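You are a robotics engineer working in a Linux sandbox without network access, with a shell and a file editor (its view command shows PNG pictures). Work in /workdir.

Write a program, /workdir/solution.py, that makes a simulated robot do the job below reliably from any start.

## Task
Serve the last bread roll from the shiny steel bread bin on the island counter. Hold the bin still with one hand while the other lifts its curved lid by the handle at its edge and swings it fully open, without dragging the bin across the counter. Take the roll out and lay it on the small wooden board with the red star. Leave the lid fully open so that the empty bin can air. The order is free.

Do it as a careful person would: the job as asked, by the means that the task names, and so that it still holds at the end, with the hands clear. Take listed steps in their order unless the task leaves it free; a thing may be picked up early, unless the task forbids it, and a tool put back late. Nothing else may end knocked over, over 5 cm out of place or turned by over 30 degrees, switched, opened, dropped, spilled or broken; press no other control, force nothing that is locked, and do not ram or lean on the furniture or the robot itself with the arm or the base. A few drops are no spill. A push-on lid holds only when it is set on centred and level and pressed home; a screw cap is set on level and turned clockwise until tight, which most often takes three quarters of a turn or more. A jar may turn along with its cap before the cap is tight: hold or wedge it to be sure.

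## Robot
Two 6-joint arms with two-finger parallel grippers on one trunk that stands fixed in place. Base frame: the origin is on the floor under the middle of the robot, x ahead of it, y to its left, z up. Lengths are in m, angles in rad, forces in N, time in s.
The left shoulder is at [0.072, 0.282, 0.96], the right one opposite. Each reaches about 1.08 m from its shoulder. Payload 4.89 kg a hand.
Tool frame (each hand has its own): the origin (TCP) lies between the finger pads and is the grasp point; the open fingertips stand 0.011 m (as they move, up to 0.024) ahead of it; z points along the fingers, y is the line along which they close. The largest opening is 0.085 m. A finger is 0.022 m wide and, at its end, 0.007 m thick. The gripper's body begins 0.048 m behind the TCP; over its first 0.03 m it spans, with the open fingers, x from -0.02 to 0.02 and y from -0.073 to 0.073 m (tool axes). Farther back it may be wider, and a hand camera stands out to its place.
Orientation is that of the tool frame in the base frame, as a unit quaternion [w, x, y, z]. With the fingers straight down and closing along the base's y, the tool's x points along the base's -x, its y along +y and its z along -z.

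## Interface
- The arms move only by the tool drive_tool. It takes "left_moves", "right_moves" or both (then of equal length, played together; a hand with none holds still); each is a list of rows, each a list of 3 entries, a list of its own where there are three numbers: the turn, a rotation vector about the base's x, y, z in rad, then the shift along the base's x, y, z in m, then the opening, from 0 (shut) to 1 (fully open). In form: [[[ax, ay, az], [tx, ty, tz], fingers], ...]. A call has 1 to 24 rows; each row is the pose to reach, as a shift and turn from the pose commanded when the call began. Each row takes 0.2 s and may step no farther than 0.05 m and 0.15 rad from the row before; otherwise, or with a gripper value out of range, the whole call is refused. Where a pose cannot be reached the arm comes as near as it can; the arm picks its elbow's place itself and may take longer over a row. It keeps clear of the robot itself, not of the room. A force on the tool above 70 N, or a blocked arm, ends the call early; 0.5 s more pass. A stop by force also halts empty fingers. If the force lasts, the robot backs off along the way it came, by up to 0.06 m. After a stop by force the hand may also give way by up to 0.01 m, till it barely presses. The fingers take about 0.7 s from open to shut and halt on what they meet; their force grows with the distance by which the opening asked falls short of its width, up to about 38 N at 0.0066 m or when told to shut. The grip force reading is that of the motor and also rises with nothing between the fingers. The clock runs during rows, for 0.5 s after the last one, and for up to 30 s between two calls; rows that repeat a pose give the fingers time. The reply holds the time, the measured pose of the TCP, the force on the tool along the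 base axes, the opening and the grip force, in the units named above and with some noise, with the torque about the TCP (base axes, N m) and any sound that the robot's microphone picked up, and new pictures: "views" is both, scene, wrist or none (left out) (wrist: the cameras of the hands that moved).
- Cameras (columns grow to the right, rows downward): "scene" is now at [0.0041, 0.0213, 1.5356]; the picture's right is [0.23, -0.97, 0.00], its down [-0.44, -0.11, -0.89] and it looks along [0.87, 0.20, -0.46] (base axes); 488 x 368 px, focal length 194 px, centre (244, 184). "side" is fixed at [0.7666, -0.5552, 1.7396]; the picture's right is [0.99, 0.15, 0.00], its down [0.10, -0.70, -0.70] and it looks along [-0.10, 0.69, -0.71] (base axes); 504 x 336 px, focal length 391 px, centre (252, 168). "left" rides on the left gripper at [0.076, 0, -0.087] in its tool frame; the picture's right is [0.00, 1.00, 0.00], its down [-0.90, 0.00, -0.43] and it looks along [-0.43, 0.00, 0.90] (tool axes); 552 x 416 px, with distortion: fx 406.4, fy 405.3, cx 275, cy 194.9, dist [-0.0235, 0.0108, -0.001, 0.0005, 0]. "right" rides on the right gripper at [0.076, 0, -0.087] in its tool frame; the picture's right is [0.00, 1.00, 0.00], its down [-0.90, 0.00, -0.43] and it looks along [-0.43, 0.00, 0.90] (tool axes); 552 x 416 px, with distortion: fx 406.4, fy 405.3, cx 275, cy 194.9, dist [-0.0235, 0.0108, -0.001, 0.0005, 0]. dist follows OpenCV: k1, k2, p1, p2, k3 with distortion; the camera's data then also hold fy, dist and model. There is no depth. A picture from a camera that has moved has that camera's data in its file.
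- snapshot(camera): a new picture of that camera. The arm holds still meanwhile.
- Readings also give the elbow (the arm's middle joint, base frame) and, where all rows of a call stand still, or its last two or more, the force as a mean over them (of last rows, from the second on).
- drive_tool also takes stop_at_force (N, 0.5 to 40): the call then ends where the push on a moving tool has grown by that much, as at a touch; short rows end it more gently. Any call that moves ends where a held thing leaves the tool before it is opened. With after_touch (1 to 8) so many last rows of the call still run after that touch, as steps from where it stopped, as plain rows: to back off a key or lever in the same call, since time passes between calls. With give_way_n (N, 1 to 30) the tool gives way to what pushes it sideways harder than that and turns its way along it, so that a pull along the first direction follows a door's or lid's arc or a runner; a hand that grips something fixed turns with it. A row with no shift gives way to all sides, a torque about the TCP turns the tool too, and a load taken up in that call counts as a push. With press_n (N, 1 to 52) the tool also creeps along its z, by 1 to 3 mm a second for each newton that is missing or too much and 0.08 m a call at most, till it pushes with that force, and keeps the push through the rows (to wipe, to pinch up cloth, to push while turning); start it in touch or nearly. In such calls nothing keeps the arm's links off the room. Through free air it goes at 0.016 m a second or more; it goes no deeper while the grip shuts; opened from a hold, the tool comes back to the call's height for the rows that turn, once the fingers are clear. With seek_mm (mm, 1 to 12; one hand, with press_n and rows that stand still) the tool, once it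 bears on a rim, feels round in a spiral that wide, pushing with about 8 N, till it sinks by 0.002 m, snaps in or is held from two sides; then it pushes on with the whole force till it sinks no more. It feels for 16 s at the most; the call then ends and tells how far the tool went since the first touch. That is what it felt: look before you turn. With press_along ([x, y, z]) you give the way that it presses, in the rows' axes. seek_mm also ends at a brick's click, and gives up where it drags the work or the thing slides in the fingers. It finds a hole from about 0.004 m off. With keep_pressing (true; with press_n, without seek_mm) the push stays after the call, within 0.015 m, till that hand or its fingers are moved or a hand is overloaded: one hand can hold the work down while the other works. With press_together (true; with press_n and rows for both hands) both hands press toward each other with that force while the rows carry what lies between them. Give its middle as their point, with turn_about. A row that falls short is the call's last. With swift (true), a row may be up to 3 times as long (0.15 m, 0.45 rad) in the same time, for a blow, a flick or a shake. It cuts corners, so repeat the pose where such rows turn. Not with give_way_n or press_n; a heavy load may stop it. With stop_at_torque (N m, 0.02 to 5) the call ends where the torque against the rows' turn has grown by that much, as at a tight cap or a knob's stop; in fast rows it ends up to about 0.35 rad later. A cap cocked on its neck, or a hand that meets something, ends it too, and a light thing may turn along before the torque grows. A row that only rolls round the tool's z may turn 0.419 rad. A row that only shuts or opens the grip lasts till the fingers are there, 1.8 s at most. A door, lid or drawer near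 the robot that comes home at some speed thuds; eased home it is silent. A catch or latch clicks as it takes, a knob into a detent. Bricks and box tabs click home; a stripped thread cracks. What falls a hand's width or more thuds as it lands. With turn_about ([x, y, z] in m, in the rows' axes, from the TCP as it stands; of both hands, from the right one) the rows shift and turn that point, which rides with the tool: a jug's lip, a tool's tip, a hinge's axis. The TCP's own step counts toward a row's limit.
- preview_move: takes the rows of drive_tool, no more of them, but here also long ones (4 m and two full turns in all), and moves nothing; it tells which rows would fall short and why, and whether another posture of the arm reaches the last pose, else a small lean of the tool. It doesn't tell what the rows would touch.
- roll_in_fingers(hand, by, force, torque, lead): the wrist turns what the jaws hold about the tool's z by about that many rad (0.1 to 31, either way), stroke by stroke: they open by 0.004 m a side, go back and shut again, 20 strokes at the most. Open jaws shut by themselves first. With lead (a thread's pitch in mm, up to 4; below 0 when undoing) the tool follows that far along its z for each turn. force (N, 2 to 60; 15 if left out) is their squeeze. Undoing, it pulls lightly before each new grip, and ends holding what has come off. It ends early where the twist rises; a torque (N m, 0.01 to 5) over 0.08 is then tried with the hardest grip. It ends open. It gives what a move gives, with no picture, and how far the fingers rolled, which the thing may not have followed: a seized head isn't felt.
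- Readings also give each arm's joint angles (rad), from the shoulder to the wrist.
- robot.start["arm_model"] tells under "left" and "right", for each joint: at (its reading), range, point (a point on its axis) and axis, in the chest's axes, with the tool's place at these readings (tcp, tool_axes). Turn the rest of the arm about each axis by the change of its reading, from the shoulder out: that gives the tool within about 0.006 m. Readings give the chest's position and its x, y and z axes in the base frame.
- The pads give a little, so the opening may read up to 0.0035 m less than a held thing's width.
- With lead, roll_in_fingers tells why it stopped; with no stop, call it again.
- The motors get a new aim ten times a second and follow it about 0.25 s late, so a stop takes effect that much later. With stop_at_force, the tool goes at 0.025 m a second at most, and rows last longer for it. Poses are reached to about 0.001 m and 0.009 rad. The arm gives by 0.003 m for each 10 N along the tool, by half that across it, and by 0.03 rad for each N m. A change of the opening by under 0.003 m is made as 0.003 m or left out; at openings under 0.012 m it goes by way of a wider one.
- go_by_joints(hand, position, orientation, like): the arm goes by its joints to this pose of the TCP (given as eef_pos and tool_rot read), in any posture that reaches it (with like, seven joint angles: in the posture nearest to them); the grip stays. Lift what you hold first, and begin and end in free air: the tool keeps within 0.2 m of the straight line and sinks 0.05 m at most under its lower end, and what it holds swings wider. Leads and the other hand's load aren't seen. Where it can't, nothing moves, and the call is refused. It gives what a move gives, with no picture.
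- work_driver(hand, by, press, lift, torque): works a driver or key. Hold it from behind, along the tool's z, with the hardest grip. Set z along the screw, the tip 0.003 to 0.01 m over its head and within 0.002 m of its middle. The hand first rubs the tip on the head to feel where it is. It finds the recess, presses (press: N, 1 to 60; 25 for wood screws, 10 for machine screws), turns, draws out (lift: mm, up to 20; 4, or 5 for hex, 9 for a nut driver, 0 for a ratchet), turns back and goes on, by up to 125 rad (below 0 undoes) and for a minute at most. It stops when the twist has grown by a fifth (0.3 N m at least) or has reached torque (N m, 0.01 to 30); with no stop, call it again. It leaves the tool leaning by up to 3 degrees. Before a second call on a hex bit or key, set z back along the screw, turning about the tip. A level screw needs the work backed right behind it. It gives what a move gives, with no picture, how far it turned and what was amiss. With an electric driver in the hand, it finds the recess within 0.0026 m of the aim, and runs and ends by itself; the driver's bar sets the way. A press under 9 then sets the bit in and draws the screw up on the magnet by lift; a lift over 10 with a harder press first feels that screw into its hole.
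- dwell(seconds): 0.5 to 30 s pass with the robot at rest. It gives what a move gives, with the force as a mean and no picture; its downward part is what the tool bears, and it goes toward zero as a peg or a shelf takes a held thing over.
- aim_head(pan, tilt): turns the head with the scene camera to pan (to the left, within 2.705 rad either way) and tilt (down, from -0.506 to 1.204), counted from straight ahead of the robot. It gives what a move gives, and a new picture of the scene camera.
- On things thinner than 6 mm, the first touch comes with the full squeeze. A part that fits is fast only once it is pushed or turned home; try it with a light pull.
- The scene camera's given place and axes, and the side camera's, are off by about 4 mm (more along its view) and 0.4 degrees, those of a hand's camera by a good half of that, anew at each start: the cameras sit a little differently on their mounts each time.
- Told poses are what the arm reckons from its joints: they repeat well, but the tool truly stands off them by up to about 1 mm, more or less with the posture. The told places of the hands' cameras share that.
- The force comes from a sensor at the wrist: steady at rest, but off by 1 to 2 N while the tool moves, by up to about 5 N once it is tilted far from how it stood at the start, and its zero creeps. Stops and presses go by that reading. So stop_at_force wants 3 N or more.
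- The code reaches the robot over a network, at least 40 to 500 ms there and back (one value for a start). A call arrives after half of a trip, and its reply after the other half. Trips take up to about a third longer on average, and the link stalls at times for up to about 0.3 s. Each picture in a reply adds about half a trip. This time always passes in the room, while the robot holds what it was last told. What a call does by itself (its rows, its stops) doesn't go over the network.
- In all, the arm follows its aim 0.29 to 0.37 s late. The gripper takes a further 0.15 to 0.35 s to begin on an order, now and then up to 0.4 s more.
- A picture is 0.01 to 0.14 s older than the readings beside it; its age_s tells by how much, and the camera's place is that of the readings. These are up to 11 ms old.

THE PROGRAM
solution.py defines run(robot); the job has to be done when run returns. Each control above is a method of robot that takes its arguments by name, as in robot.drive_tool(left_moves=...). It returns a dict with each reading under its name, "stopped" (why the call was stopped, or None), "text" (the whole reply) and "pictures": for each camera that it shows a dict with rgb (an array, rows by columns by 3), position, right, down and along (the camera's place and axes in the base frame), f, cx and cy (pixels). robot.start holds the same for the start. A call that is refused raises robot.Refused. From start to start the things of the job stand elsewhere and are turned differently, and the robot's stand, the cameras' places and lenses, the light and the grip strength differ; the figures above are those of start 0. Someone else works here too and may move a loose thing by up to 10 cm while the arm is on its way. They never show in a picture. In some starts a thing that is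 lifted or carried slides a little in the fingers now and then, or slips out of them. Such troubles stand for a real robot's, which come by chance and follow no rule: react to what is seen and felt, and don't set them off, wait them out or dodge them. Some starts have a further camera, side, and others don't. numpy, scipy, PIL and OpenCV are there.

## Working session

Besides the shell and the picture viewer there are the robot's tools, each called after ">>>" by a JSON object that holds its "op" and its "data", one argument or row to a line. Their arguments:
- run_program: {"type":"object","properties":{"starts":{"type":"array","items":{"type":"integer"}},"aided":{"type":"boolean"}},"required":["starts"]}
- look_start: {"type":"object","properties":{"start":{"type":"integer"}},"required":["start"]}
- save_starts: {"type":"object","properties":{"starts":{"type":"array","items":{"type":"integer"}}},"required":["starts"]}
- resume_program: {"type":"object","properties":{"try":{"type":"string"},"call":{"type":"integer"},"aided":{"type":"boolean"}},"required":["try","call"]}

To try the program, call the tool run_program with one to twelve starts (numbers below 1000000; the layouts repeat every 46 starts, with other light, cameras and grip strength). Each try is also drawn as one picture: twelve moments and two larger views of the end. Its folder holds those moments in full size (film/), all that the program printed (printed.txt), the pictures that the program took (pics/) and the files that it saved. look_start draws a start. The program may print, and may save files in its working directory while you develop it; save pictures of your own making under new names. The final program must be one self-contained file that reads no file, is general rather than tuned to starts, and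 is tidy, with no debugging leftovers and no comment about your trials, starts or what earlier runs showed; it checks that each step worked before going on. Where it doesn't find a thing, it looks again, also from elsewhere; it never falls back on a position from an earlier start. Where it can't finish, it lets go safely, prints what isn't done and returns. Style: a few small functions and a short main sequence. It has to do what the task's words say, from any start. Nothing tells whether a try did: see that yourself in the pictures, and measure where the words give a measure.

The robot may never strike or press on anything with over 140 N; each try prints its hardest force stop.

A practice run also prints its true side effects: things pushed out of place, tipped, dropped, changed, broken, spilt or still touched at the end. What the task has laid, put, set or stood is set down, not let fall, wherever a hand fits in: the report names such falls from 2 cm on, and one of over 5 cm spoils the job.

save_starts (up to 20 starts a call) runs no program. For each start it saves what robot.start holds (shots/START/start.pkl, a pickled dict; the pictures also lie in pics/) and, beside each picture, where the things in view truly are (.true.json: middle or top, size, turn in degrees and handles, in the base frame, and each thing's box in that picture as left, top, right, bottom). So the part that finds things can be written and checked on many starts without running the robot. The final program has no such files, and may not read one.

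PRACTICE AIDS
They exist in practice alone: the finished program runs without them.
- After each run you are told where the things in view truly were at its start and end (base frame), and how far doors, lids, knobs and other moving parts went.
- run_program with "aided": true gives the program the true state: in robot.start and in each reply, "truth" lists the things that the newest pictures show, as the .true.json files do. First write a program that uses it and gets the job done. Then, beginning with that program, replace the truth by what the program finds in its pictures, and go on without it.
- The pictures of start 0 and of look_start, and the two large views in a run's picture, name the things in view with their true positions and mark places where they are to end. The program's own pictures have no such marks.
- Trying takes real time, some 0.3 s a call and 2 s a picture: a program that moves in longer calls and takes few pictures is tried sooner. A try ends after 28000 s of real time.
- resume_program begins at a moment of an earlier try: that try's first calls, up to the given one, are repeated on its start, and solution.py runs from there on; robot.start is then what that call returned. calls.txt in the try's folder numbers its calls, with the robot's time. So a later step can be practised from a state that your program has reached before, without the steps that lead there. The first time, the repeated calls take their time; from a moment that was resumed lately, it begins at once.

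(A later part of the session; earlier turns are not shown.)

```bash
cd /workdir; cmp solution.py dev/final_v3.py && echo same; wc -l solution.py; ls; ls runs 2>/dev/null | tail -5
```

```text
same
1041 solution.py
__pycache__
dev
dev_bak1
dev_bak2
dev_bak3
dev_bak4
dev_bak5
pics
runs
shots
solution.py
start0
055_start9215
055_start9216
056_start5624
056_start5936
056_start9202
```

```bash
cd /workdir; cat solution.py | sed -n 1,520p
```

```text
"""Serve the bread roll from the bread bin and leave the bin's lid fully open.

The things are found by fitting their known shapes to the pictures. One hand presses down on an end wall of the bin
while the other swings the lid by its handle. Then the better placed hand takes the roll gently and lays it on the
board. Each step is checked by touch or by a new look, and is repeated if it did not work.
"""
from collections import namedtuple
from functools import lru_cache, partial, reduce

import cv2
import numpy as np
from scipy.spatial.transform import Rotation

rad = np.radians
UP = np.array([0.0, 0.0, 1.0])
SIDE = {"left": 1.0, "right": -1.0}
OTHER = {"left": "right", "right": "left"}

# The robot: link lengths, and joint ranges less a margin that also keeps off the singular postures.
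UPPER_ARM, FOREARM, WRIST_OFFSET, WRIST, HAND, JAW = 0.425, 0.392, 0.134, 0.1, 0.242, 0.085
Q_MIN = np.array([-1.5, -1.2, 0.22, 0.4, 0.3, -2.98])
Q_MAX = np.array([1.5, 1.7, 2.6, 4.4, 2.8, 2.98])
CAMERA_AT, CAMERA_TILT = np.array([0.076, 0.0, -0.087]), np.arcsin(0.43)

# The things: heights in the base frame, radii about the lid's hinge, angles up from the bin's front.
COUNTER_Z, BIN_FLOOR_Z, BOARD_Z, HINGE_Z = 0.95, 0.96, 0.962, 0.98
BIN_HALF, WALL_R, LID_R, BAR_R = 0.16, 0.128, 0.125, 0.146
BAR_SHUT, LID_TRAVEL = rad(13.2), rad(82)
ROLL_HALF, ROLL_RISE, SQUEEZE = np.array([0.043, 0.033, 0.023]), 0.021, 0.68
BOARD_HALF, STAR_AT = np.array([0.089, 0.054]), 0.06
BOWL_R, BOWL_Z, ABOVE_ALL = 0.145, 1.037, 1.15


# ---------------------------------------------------------------- geometry

def dot(a, b):
    return np.sum(a * b, -1)


def norm(v):
    return np.linalg.norm(v, axis=-1)


def unit(v):
    return v / (norm(v)[..., None] + 1e-12)


def mix(a, b, angle):
    """The direction that lies by `angle` from a toward b."""
    angle = np.asarray(angle)[..., None]
    return a * np.cos(angle) + b * np.sin(angle)


def heading(angle):
    return mix(np.array([1.0, 0, 0]), np.array([0, 1.0, 0]), angle)


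def frame(z, x):
    """Tool axes (as columns) with this z and, as nearly as may be, this x."""
    z, x = np.broadcast_arrays(unit(z), x)
    x = unit(x - dot(x, z)[..., None] * z)
    return np.stack([x, np.cross(z, x), z], -1)


def grid(*values):
    """Every combination of the values, one flat array for each."""
    return [g.ravel() for g in np.meshgrid(*values, indexing="ij")]


class Flat:
    """A thing that lies level, with its middle at (x, y, z) and its own x toward yaw."""

    def __init__(self, x, y, yaw, z):
        self.pose, self.centre, self.axes = np.array([x, y, yaw]), np.array([x, y, z]), frame(UP, heading(yaw))

    def local(self, points):
        return (points - self.centre) @ self.axes


class Bin(Flat):
    """The bread bin, centred on its hinge and facing along its own x, with its lid `opened` by an angle."""

    def __init__(self, x, y, facing, opened=0.0):
        super().__init__(x, y, facing, HINGE_Z)
        self.opened, (self.front, self.axis, _) = opened, self.axes.T

    def at(self, angle, radius, along=0.0):
        return (self.centre + np.asarray(radius)[..., None] * mix(self.front, UP, angle)
                + np.asarray(along)[..., None] * self.axis)

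    def holds(self, points):
        return (np.abs(self.local(points)[..., :2]) < [WALL_R, BIN_HALF]).all(-1)

    def distance(self, points, swinging=False):
        """Distance of points from the bin; while the lid swings it counts as solid and without its handle."""
        f, a, h = np.moveaxis(self.local(points), -1, 0)
        r, beyond = np.hypot(f, np.maximum(h, 0)), np.abs(a) - BIN_HALF
        body = r - LID_R
        if self.opened > LID_TRAVEL / 2 and not swinging:
            edge = np.hypot(f - 0.122 * np.cos(self.opened), h - 0.122 * np.sin(self.opened)) - 0.004
            back = np.where(np.arctan2(np.maximum(h, 0), f) > self.opened, np.abs(r - 0.119) - 0.007, edge)
            sill = slab(np.abs(f - 0.124) - 0.004, h)
            body = np.minimum(np.minimum(back, sill), slab(np.abs(f) - WALL_R, points[..., 2] - BIN_FLOOR_Z))
        bar = np.hypot(f - 0.138 * np.cos(BAR_SHUT + self.opened), h - 0.138 * np.sin(BAR_SHUT + self.opened))
        walls, handle = slab(r - WALL_R, np.abs(beyond + 0.004) - 0.004), slab(bar - 0.013, np.abs(a) - 0.043)
        return np.min([slab(body, beyond), walls] + ([] if swinging else [handle]), 0)


class Counter:
    """What is known of the things on the counter."""

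    bin = board = bowl = bare = None

    def height(self, points):
        """The height of what a thing would lie on at these places."""
        return np.where(self.bin.holds(points), BIN_FLOOR_Z, np.where(self.on_board(points), BOARD_Z, COUNTER_Z))

    def on_board(self, points, margin=0.0):
        return (np.abs(self.board.local(points)[..., :2]) < BOARD_HALF - margin).all(-1)

    def distance(self, points, swinging=False):
        """Distance of points from the counter and the things on it; before these are found, from all that is low."""
        z = points[..., 2]
        parts = [z - COUNTER_Z]
        parts.append(self.bin.distance(points, swinging) if self.bin else slab(0.45 - points[..., 0], z - ABOVE_ALL))
        if self.board:
            parts.append(slab((np.abs(self.board.local(points)[..., :2]) - BOARD_HALF).max(-1), z - BOARD_Z))
        if self.bowl:
            parts.append(slab(norm(self.bowl.local(points)[..., :2]) - BOWL_R - 0.012, z - BOWL_Z - 0.01))
        return np.min(parts, 0)


def slab(a, b):
    """Signed distance from the overlap of two bodies at right angles."""
    return np.hypot(np.maximum(a, 0), np.maximum(b, 0)) + np.minimum(np.maximum(a, b), 0)


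# ---------------------------------------------------------------- the arms' model

def shoulder(hand):
    return np.array([0.06, 0.42 * SIDE[hand], 0.96])


def joints_for(hand, p, R):
    """The six joint angles (elbow up) that put the tool at p, R."""
    s, x, z = SIDE[hand], R[..., 0], R[..., 2]
    c = p - HAND * z - shoulder(hand)
    pan = np.arctan2(c[..., 1], c[..., 0]) + s * np.arcsin(np.minimum(WRIST_OFFSET / norm(c[..., :2]), 1))
    out, side = heading(pan), heading(pan + np.pi / 2)
    w = unit(np.cross(z, side))
    u, h = dot(c - WRIST * w, out), (c - WRIST * w)[..., 2]
    q3 = np.arccos(np.clip((u * u + h * h - UPPER_ARM ** 2 - FOREARM ** 2) / (2 * UPPER_ARM * FOREARM), -1, 1))
    q2 = np.arctan2(u, h) - np.arctan2(FOREARM * np.sin(q3), UPPER_ARM + FOREARM * np.cos(q3))
    q4 = (q2 + q3 + np.pi / 2 - np.arctan2(dot(w, out), w[..., 2]) + 1.3) % (2 * np.pi) - 1.3
    q5 = np.arccos(np.clip(-s * dot(z, side), -1, 1))
    q6 = np.arctan2(s * dot(np.cross(w, x), z), -dot(w, x))
    return np.stack([-s * pan, q2, q3, q4, q5, q6], -1)


def links(hand, q):
    """For joint angles q: the tool's p and R, the elbow, the forearm's end, the inward and the wrist's direction."""
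    s, (q1, q2, q3, q4, q5, q6) = SIDE[hand], np.moveaxis(q, -1, 0)
    out, inward = heading(-s * q1), heading(-s * (q1 + np.pi / 2))
    elbow = shoulder(hand) + UPPER_ARM * mix(UP, out, q2)
    end = elbow + FOREARM * mix(UP, out, q2 + q3)
    w = mix(UP, out, q2 + q3 - q4 + np.pi / 2)
    z = mix(inward, s * np.cross(inward, w), -q5)
    R = frame(z, mix(-w, s * np.cross(z, w), q6))
    return end + WRIST_OFFSET * inward + WRIST * w + HAND * z, R, elbow, end, inward, w


def fingertip(width):
    """How far the fingertips stand ahead of the TCP at this opening."""
    return np.sqrt(0.0575 ** 2 - (width / 2 - 0.0057) ** 2) - 0.0333


def hand_balls(width):
    """The hand as balls (x, y, z, radius) in the tool frame; the first twelve are the finger pads."""
    g, tip = width / 2, fingertip(width)
    knuckle = np.array([0.061 - 0.006 * (1 - width / JAW), -0.064 - 0.022 * width / JAW])
    joint = np.array([g + 0.024, tip - 0.051])
    finger = [(0.007, g + 0.0035, tip - back, 0.004) for back in (0.004, 0.013, 0.022)]
    finger += [(0.005, g + 0.008, tip - 0.031, 0.008), (0.009, g + 0.008, tip - 0.047, 0.011),
               (0.007, *joint, 0.009), (0.005, *(joint + knuckle) / 2, 0.011), (0.005, *knuckle, 0.012)]
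    balls = [(x * i, y * j, z, r) for x, y, z, r in finger for i in (1, -1) for j in (1, -1)]
    balls += [(0, 0.022, -0.085, 0.026), (0, -0.022, -0.085, 0.026), (0.05, 0, -0.11, 0.016), (0.083, 0, -0.102, 0.027)]
    balls += [(-0.041, y, -back, 0.009) for y in (0.01, -0.01) for back in (0.089, 0.102, 0.115)]  # The cable box.
    flange = [(0.115, 0.042), (0.15, 0.043), (0.19, 0.045), (0.23, 0.048), (0.265, 0.05)]
    return np.array(balls + [(0, 0, -back, r) for back, r in flange])


def arm_balls(hand, q, width):
    """Centres and radii of the balls that make up a hand and its arm."""
    p, R, elbow, end, inward, w = links(hand, q)
    local = hand_balls(width)
    wrist, upper = end + WRIST_OFFSET * inward, elbow + 0.138 * inward
    balls = [(wrist + t * w, 0.048) for t in (-0.02, 0.02, 0.06)]
    balls += [(end + t * inward, 0.048) for t in (-0.015, 0.03, 0.08)]
    balls += [(end + t * (elbow - end), 0.046 + 0.02 * t) for t in (0.15, 0.3, 0.45, 0.6, 0.8, 1)]
    balls += [(upper + t * (shoulder(hand) - elbow), 0.07) for t in (0, 0.25, 0.5)]
    centres = np.concatenate([p[..., None, :] + local[:, :3] @ np.swapaxes(R, -1, -2),
                              np.stack([c for c, _ in balls], -2)], -2)
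    return centres, np.concatenate([local[:, 3], [r for _, r in balls]])


def joint_room(q):
    """How far the nearest joint is from the end of its range; below 0 where the pose is out of reach."""
    return np.minimum(q - Q_MIN, Q_MAX - q).min(-1)


def wrist_room(hand, q, width):
    """How far the hand is from where the robot stops it, lest it meet the end of its own forearm."""
    p, R, _, end, inward, _ = links(hand, q)
    balls = hand_balls(width)
    balls = balls[balls[:, 2] > -0.112]
    return (norm(balls[:, :3] - (end - 0.015 * inward - p)[..., None, :] @ R) - balls[:, 3]).min(-1) - 0.072


def arm_gap(first, second):
    """Least distance between two arms given as balls."""
    (a, ra), (b, rb) = first, second
    squares = dot(a, a)[..., :, None] + dot(b, b)[..., None, :] - 2 * a @ np.swapaxes(b, -1, -2)
    return (np.sqrt(np.maximum(squares, 0)) - ra[:, None] - rb).min((-1, -2))


# ---------------------------------------------------------------- planning

PADS, LINKS, HOPELESS = 12, 15, 100
Opening = namedtuple("Opening", "cost holder opener hold swing")
Carry = namedtuple("Carry", "cost hand path R")
Spots = namedtuple("Spots", "centre cost")


def strain(margin, wanted):
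    """A cost that grows as a margin shrinks below what is wanted, and is prohibitive below 0."""
    return np.maximum(1 - margin / wanted, 0) ** 2 + HOPELESS * (margin < 0)


def clearances(balls, distance):
    """How much room each ball of an arm has to spare. Those of its links feel no touch, so they need more."""
    gaps = distance(balls[0]) - balls[1]
    gaps[..., -LINKS:] -= 0.02
    return gaps


def pose_cost(hand, p, R, width, distance, wanted=0.012):
    """The cost of tool poses for reach and clearance, the finger pads' own clearance, and the joint angles."""
    q = joints_for(hand, p, R)
    gaps = clearances(arm_balls(hand, q, width), distance)
    cost = strain(joint_room(q), 0.35) + strain(wrist_room(hand, q, width), 0.008)
    cost += strain(gaps[..., PADS:].min(-1) - 0.003, wanted)
    return cost, gaps[..., :PADS].min(-1), q


def hold_pose(bin_, end, angle, turn, rise, lean, camera):
    """The shut fingertips' edge laid across an end wall's rim, rising inward so that it clears the lid."""
    normal, tangent = mix(bin_.front, UP, angle), mix(UP, -bin_.front, angle)
    edge = mix(mix(-end[..., None] * bin_.axis, tangent, turn), normal, rise)
    square = frame(edge, -normal)
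    R = frame(mix(square[..., 0], square[..., 1], lean), edge * camera[..., None])
    across = 0.007 * np.sign(-dot(R[..., 1], square[..., 0]))[..., None] * R[..., 1]
    return bin_.at(angle, WALL_R, end * (BIN_HALF - 0.002)) - fingertip(0) * R[..., 2] + across, R


def swing_pose(bin_, skew, first, last, camera, opened):
    """The hand on the handle's bar with the lid `opened`; its slope to the lid goes from first to last."""
    slope = BAR_SHUT + opened + first + (last - first) * opened / LID_TRAVEL
    z = -mix(mix(bin_.front, UP, slope), bin_.axis, skew)
    return bin_.at(BAR_SHUT + opened, BAR_R) - (fingertip(0.01) - 0.011) * z, frame(z, camera[..., None] * bin_.axis)


def plan_opening(counter):
    """Choose which hand holds the bin and how, and how the other one swings the lid."""
    bin_, distance = counter.bin, partial(counter.distance, swinging=True)
    holds = grid([1, -1], rad([75, 90]), rad([-22, 0, 22]), rad([18, 28]), rad(np.arange(-72, 73, 12)), [1, -1])
    swings = grid(rad(np.arange(-50, 51, 10)), rad([0, 15, 30, 45]), rad([-60, -50, -40, -30, -15, 0]), [1, -1])
    hold_p, hold_R = hold_pose(bin_, *holds)
    swing_p, swing_R = swing_pose(bin_, *(v[:, None] for v in swings), np.linspace(bin_.opened, LID_TRAVEL, 5))
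    plans = []
    for holder, opener in OTHER.items():
        cost, _, hold_q = pose_cost(holder, hold_p, hold_R, 0, distance)
        hold_cost = (cost + strain(joint_room(joints_for(holder, hold_p + 0.06 * UP, hold_R)), 0.1)
                     + 0.6 * np.cos(holds[1]) + 0.4 * holds[2] ** 2 + holds[3] ** 2 + 0.15 * (holds[5] > 0))
        cost, pads, swing_q = pose_cost(opener, swing_p, swing_R, 0.022, distance)
        swing_cost = ((cost + strain(pads + 0.001, 0.005)).max(-1) + HOPELESS * (np.ptp(swing_q[..., 5], axis=1) > 3)
                      + 0.8 * swings[0] ** 2 + 0.5 * swings[1] ** 2 + 0.3 * swings[2] ** 2)
        best_swings = np.argsort(swing_cost)[:60]
        swinging = arm_balls(opener, swing_q[best_swings], 0.01)
        for h in np.argsort(hold_cost)[:60]:
            gap = arm_gap(arm_balls(holder, hold_q[h], 0), swinging).min(-1)
            total = hold_cost[h] + swing_cost[best_swings] + 2 * strain(gap - 0.015, 0.06)
            s = best_swings[total.argmin()]
            plans.append(Opening(total.min(), holder, opener, [v[h] for v in holds], [v[s] for v in swings]))
    return min(plans, key=lambda plan: plan.cost)


def camera_pose(eye, target, x):
    """The tool pose that puts the hand's camera at eye, looking at target, the tool's x toward x."""
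    R = frame(target - eye, x) @ Rotation.from_rotvec([0, CAMERA_TILT, 0]).as_matrix()
    return eye - R @ CAMERA_AT, R


def plan_look(hand, target, counter, q_now):
    """The cost and the tool pose of the best close view of target."""
    around, rise, reach, spin = grid(rad(np.arange(0, 360, 15)), rad([40, 50, 60, 70]), [0.3, 0.36],
                                     rad(np.arange(0, 360, 30)))
    toward = mix(heading(around), UP, rise)
    upright = frame(-toward, -UP)
    p, R = camera_pose(target + reach[:, None] * toward, target, mix(upright[..., 0], upright[..., 1], spin))
    cost, pads, q = pose_cost(hand, p, R, JAW, counter.distance, 0.04)
    ranges = np.linspace(0.04, 0.2, 5)
    sight = (counter.distance(target + ranges[:, None] * toward[:, None]) / ranges).min(-1)
    cost += strain(pads - 0.015, 0.04) + 3 * strain(sight - 0.1, 0.6) + (rise - rad(60)) ** 2 + 0.05 * norm(q - q_now)
    return cost.min(), p[cost.argmin()], R[cost.argmin()]


def roll_distance(points, roll):
    """Distance of points from the roll, taken as an ellipsoid."""
    d = roll.local(points) / ROLL_HALF
    return norm(d) * (norm(d) - 1) / (norm(d / ROLL_HALF) + 1e-9)


def grasps(hand, roll, distance):
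    """The most promising tool poses for taking the roll, best across its width, and their costs."""
    askew, bank, tilt, camera, back = grid(rad(np.arange(-90, 90, 5)), rad([-12, -6, 0, 6, 12]),
                                           rad(np.arange(-70, 71, 7)), [1, -1], [0.003, 0.008])
    y = mix(heading(roll.pose[2] + np.pi / 2 - askew), UP, bank)
    down = frame(y, -UP)
    z = mix(down[..., 0], down[..., 1], tilt)
    p, R = roll.centre - back[:, None] * z, frame(z, camera[:, None] * np.cross(y, z))
    cost, pads, _ = pose_cost(hand, p, R, JAW, distance)
    pads = np.minimum(pads, pose_cost(hand, p, R, SQUEEZE * 2 * ROLL_HALF[1], distance)[1])
    cost += strain(pads - 0.001, 0.006) + 0.9 * np.sin(askew) ** 2 + bank ** 2 + 20 * back
    best = np.argsort(cost)[:300]
    return p[best], R[best], cost[best]


def ways_out(hand, p, R, roll, counter):
    """For each grasp, the best three legs to leave with the roll (and, backwards, to come), and their cost."""
    bin_, distance = counter.bin, counter.distance
    swerve, rise, home = grid(rad([-45, -20, 0, 20, 45]), rad([0, 25, 50]), [0, 0.8])
    first = mix(-R[:, None, :, 2], R[:, None, :, 0], swerve)
    if bin_.holds(roll.centre):
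        homeward = home[:, None] * unit(shoulder(hand) - roll.centre)
        later = unit(mix(bin_.front, UP, rise) + homeward / 2), unit(mix(bin_.front, UP, rad(55)) + homeward)
    else:
        later = first, first
    legs = np.stack(np.broadcast_arrays(0.04 * first, 0.05 * later[0], 0.06 * later[1]), -2)
    shifts = np.cumsum(np.repeat(legs / 2, 2, -2), -2)
    ps, Rs = p[:, None, None] + shifts, R[:, None, None]
    cost, pads, _ = pose_cost(hand, ps, np.broadcast_to(Rs, ps.shape + (3,)), JAW, distance)
    fingers = hand_balls(JAW)[:32]
    graze = roll_distance(ps[..., None, :] + fingers[:, :3] @ np.swapaxes(Rs, -1, -2), roll) - fingers[:, 3]
    cost = ((cost + strain(pads - 0.001, 0.006)).max(-1) + strain(graze[:, :, 1:].min((-1, -2)) - 0.001, 0.006)
            + strain(distance(roll.centre + shifts[:, :, 2:]).min(-1) - 0.03, 0.014)
            + strain(first[..., 2] - 0.1, 0.4) + 0.05 * swerve ** 2)
    best = np.arange(len(p)), cost.argmin(-1)
    return ps[best][:, 1::2], cost[best]


def plan_drop(hand, offset, R, spots, distance):
    """For grasps (offset of the TCP from the roll, R): the best tool pose to lay the roll on one of the spots."""
    turn, k = grid(rad(np.arange(0, 360, 10)), np.arange(len(spots.centre)))
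    about = Rotation.from_rotvec(turn[:, None] * UP).as_matrix()
    ps, Rs = spots.centre[k] + (about @ offset[:, None, :, None])[..., 0], about @ R[:, None]
    cost = spots.cost[k] + HOPELESS * (joint_room(joints_for(hand, above(ps, Rs), Rs)) < 0)
    near = cost < HOPELESS
    down_and_up = np.stack([ps[near], above(ps[near], Rs[near])])
    fit, pads, _ = pose_cost(hand, down_and_up, np.stack([Rs[near]] * 2), JAW, distance, 0.025)
    cost[near] += (fit + strain(pads, 0.008)).max(0)
    best = np.arange(len(offset)), cost.argmin(-1)
    return ps[best], Rs[best], cost[best]


def above(p, R):
    """Where the hand waits before it lays the roll down, and withdraws to."""
    return p + 0.03 * UP - 0.03 * R[..., 2]


def landing_spots(counter, detour=None):
    """Where the roll's middle may go: over the board or, at the cost of a detour, over the bare counter."""
    shift = np.array([0, -0.02, 0.02, -0.035, 0.035])
    centre, cost = counter.board.centre + shift[:, None] * counter.board.axes[:, 0], 250 * shift ** 2
    if detour:
        centre, cost = np.vstack([centre, counter.bare]), np.r_[cost, detour + 0.05 * np.arange(len(counter.bare))]
    return Spots(centre + ROLL_RISE * UP, cost)


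def plan_carry(roll, spots, counter):
    """The best hand, grasp and way out to bring the roll to one of the spots."""
    plans = []
    for hand in SIDE:
        p, R, cost = grasps(hand, roll, counter.distance)
        way, way_cost = ways_out(hand, p, R, roll, counter)
        drop_cost = plan_drop(hand, p - roll.centre, R, spots, counter.distance)[2]
        k = (cost + way_cost + drop_cost).argmin()
        plans.append(Carry((cost + way_cost + drop_cost)[k], hand, np.vstack([p[k], way[k]]), R[k]))
    return min(plans, key=lambda plan: plan.cost)


# ---------------------------------------------------------------- seeing

class View:
    """A picture without lens distortion, its camera, and what it shows where the robot is not in the way."""

    def __init__(self, picture, shift=0.0, robot_balls=()):
        self.eye = np.array(picture["position"]) + shift
        self.axes = np.array([picture["right"], picture["down"], picture["along"]])
        fx, fy = picture["f"], picture.get("fy", picture["f"])
        self.K = np.array([[fx, 0, picture["cx"]], [0, fy, picture["cy"]], [0, 0, 1]])
        self.rgb = cv2.undistort(picture["rgb"], self.K, np.array(picture.get("dist", np.zeros(5)))).astype(np.float32)
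        self.free = self.unhidden(robot_balls)
        self.tone = cv2.GaussianBlur(np.log(self.rgb + 15), (0, 0), 0.9)
        # Red over blue and red over green, less any cold cast of the camera, which would hide wood and crust.
        warmth, redness = self.tone[..., 0] - self.tone[..., 2], self.tone[..., 0] - self.tone[..., 1]
        self.warmth = warmth + max(0.1 - np.median(warmth), 0)
        self.redness = redness + max(0.03 - np.median(redness), 0)
        # Each pixel's edge as a vector at twice the gradient's angle, weak and strong edges alike.
        down, right = np.gradient(self.tone, axis=(0, 1))
        edges = np.stack([(right ** 2 - down ** 2).sum(-1), (2 * right * down).sum(-1)], -1)
        self.edges = edges * (self.free / (cv2.GaussianBlur(norm(edges), (0, 0), 3) + 3e-4))[..., None]

    def unhidden(self, robot_balls):
        """1 for each pixel that is off the picture's border and not hidden by the robot, else 0."""
        free = np.pad(np.ones(np.subtract(self.rgb.shape[:2], 12), np.float32), 6)
        shell = unit(np.random.default_rng(0).normal(size=(80, 3)))
        for centres, radii in robot_balls:
            for centre, radius in zip(centres, radii + 0.005):
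                if (centre - self.eye) @ self.axes[2] > radius + 0.005:
                    cv2.fillConvexPoly(free, cv2.convexHull(self.pixels(centre + radius * shell).astype(np.int32)), 0)
        return free

    def pixels(self, points):
        p = (points - self.eye).astype(np.float32) @ (self.K @ self.axes).T.astype(np.float32)
        return p[..., :2] / np.maximum(p[..., 2:], 1e-3)

    def sample(self, image, points, spread=0.0):
        """The image's values where the points appear, blurred over about `spread` metres; 0 outside it."""
        sigma = np.clip(spread * self.K[0, 0] / norm(points[..., 0, :] - self.eye).mean(), 0.6, 12)
        uv = self.pixels(points).reshape(-1, points.shape[-2], 2)
        values = cv2.remap(cv2.GaussianBlur(image, (0, 0), sigma), uv, None, cv2.INTER_LINEAR)
        return values.reshape(points.shape[:-1] + image.shape[2:])

    def agreement(self, points, tangents, spread):
        """How well the picture's edges run along these tangents at these points: about 1 if so, 0 by chance."""
        u, v = np.moveaxis(self.pixels(points + 0.001 * tangents) - self.pixels(points), -1, 0)
        e = self.sample(self.edges, points, spread)
        return (e[..., 0] * (v * v - u * u) - 2 * e[..., 1] * u * v) / (u * u + v * v + 1e-6)


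def ramp(value, low, high):
    return np.clip((value - low) / (high - low), 0, 1)


def climb(score, start, spreads, steps):
    """The nearby peak of a score, followed from a blurred match down to a sharp one, and its height."""
    offsets = np.unique(np.stack(grid(*[np.arange(-3, 4)] * 3), -1) * steps, axis=0)
    for spread in spreads:
        for step in (spread, spread / 3):
            heights = score(start + step * offsets, spread)
            start = start + step * offsets[heights.argmax()]
    return start, heights.max()


def search(score, xs, ys, yaws, spreads, steps):
    """The best pose (x, y, yaw) near the given ones, either way round, and its score."""
    poses = np.stack(grid(xs, ys, yaws), -1)
    heights = np.concatenate([score(part, spreads[0]) for part in np.array_split(poses, len(poses) // 3000 + 1)])
    peaks = []
    for _ in range(3):
        best = poses[heights.argmax()]
        heights[(norm((poses - best)[:, :2]) < 0.025) & (np.abs(np.sin(poses[:, 2] - best[2])) < 0.3)] = -np.inf
        peaks += [climb(score, best + [0, 0, flip], spreads[1:], steps) for flip in (0, np.pi)]
    return max(peaks, key=lambda peak: peak[1])


def place(points, poses, shift=1):
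    """Points (or, without shift, directions) of a thing's own frame for each of its poses (x, y, yaw)."""
    return points @ np.swapaxes(frame(UP, heading(poses[:, 2])), 1, 2) + poses[:, None] * [shift, shift, 0]


def strokes(ends, count):
    """Points along straight strokes, given by their ends, and the tangents there."""
    a, b = np.moveaxis(np.array(ends, float), -2, 0)
    share = (np.arange(count)[:, None, None] + 0.5) / count
    return (a + share * (b - a)).reshape(-1, 3), np.tile(unit(b - a), (count, 1))


def mount_error(picture, p, R):
    """How far a hand's camera sits off its told place (tool axes), from where it sees the open finger pads."""
    x, inner, rubber, outer, root, tip = 0.0112, 0.0427, 0.0444, 0.0494, -0.0261, 0.0085
    pad = np.array([[(x, outer, root), (x, outer, tip)], [(x, rubber, root), (x, rubber, tip)],
                    [(x, rubber, tip), (x, outer, tip)], [(x, rubber, root), (x, outer, root)],
                    [(0.008, inner, 0.0115), (-0.006, inner, 0.0115)],
                    [(-0.0106, inner, -0.014), (-0.0106, inner, 0.0045)]])
    points, tangents = strokes(np.vstack([pad, pad * [1, -1, 1]]), 10)
    view = View(picture)

    def score(errors, spread):
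        return view.agreement(p + (points - errors[:, None]) @ R.T, tangents @ R.T, spread).mean(-1)

    error, height = climb(score, np.zeros(3), (0.001, 0.0002), 2.5)
    return error if height > 1 else np.zeros(3)


@lru_cache
def bin_edges(opened):
    """The bin's edges in its own frame: points, tangents, the side each is seen from, and the handle's thickness."""
    bin_, parts = Bin(0, 0, 0), []

    def add(ends, count, face, radius=0.0):
        points, tangents = strokes(ends, count)
        faces = np.tile(np.broadcast_to(face, (len(ends), 3)), (count, 1))
        parts.append((points, tangents, faces, np.full(len(points), radius)))

    lid, back = opened + rad(np.arange(0.2, 100, 16)), rad(np.arange(106.4, 170, 15.2))
    angles = np.r_[lid, back[back > lid[-1]]]
    radii = np.where(angles > lid[-1], 0.1175, LID_R)
    add(bin_.at(angles[:, None], radii[:, None], [-0.15, 0.15]), 5, mix(bin_.front, UP, angles))
    arc, bar = rad(np.arange(0, 180, 15)), BAR_SHUT + opened
```

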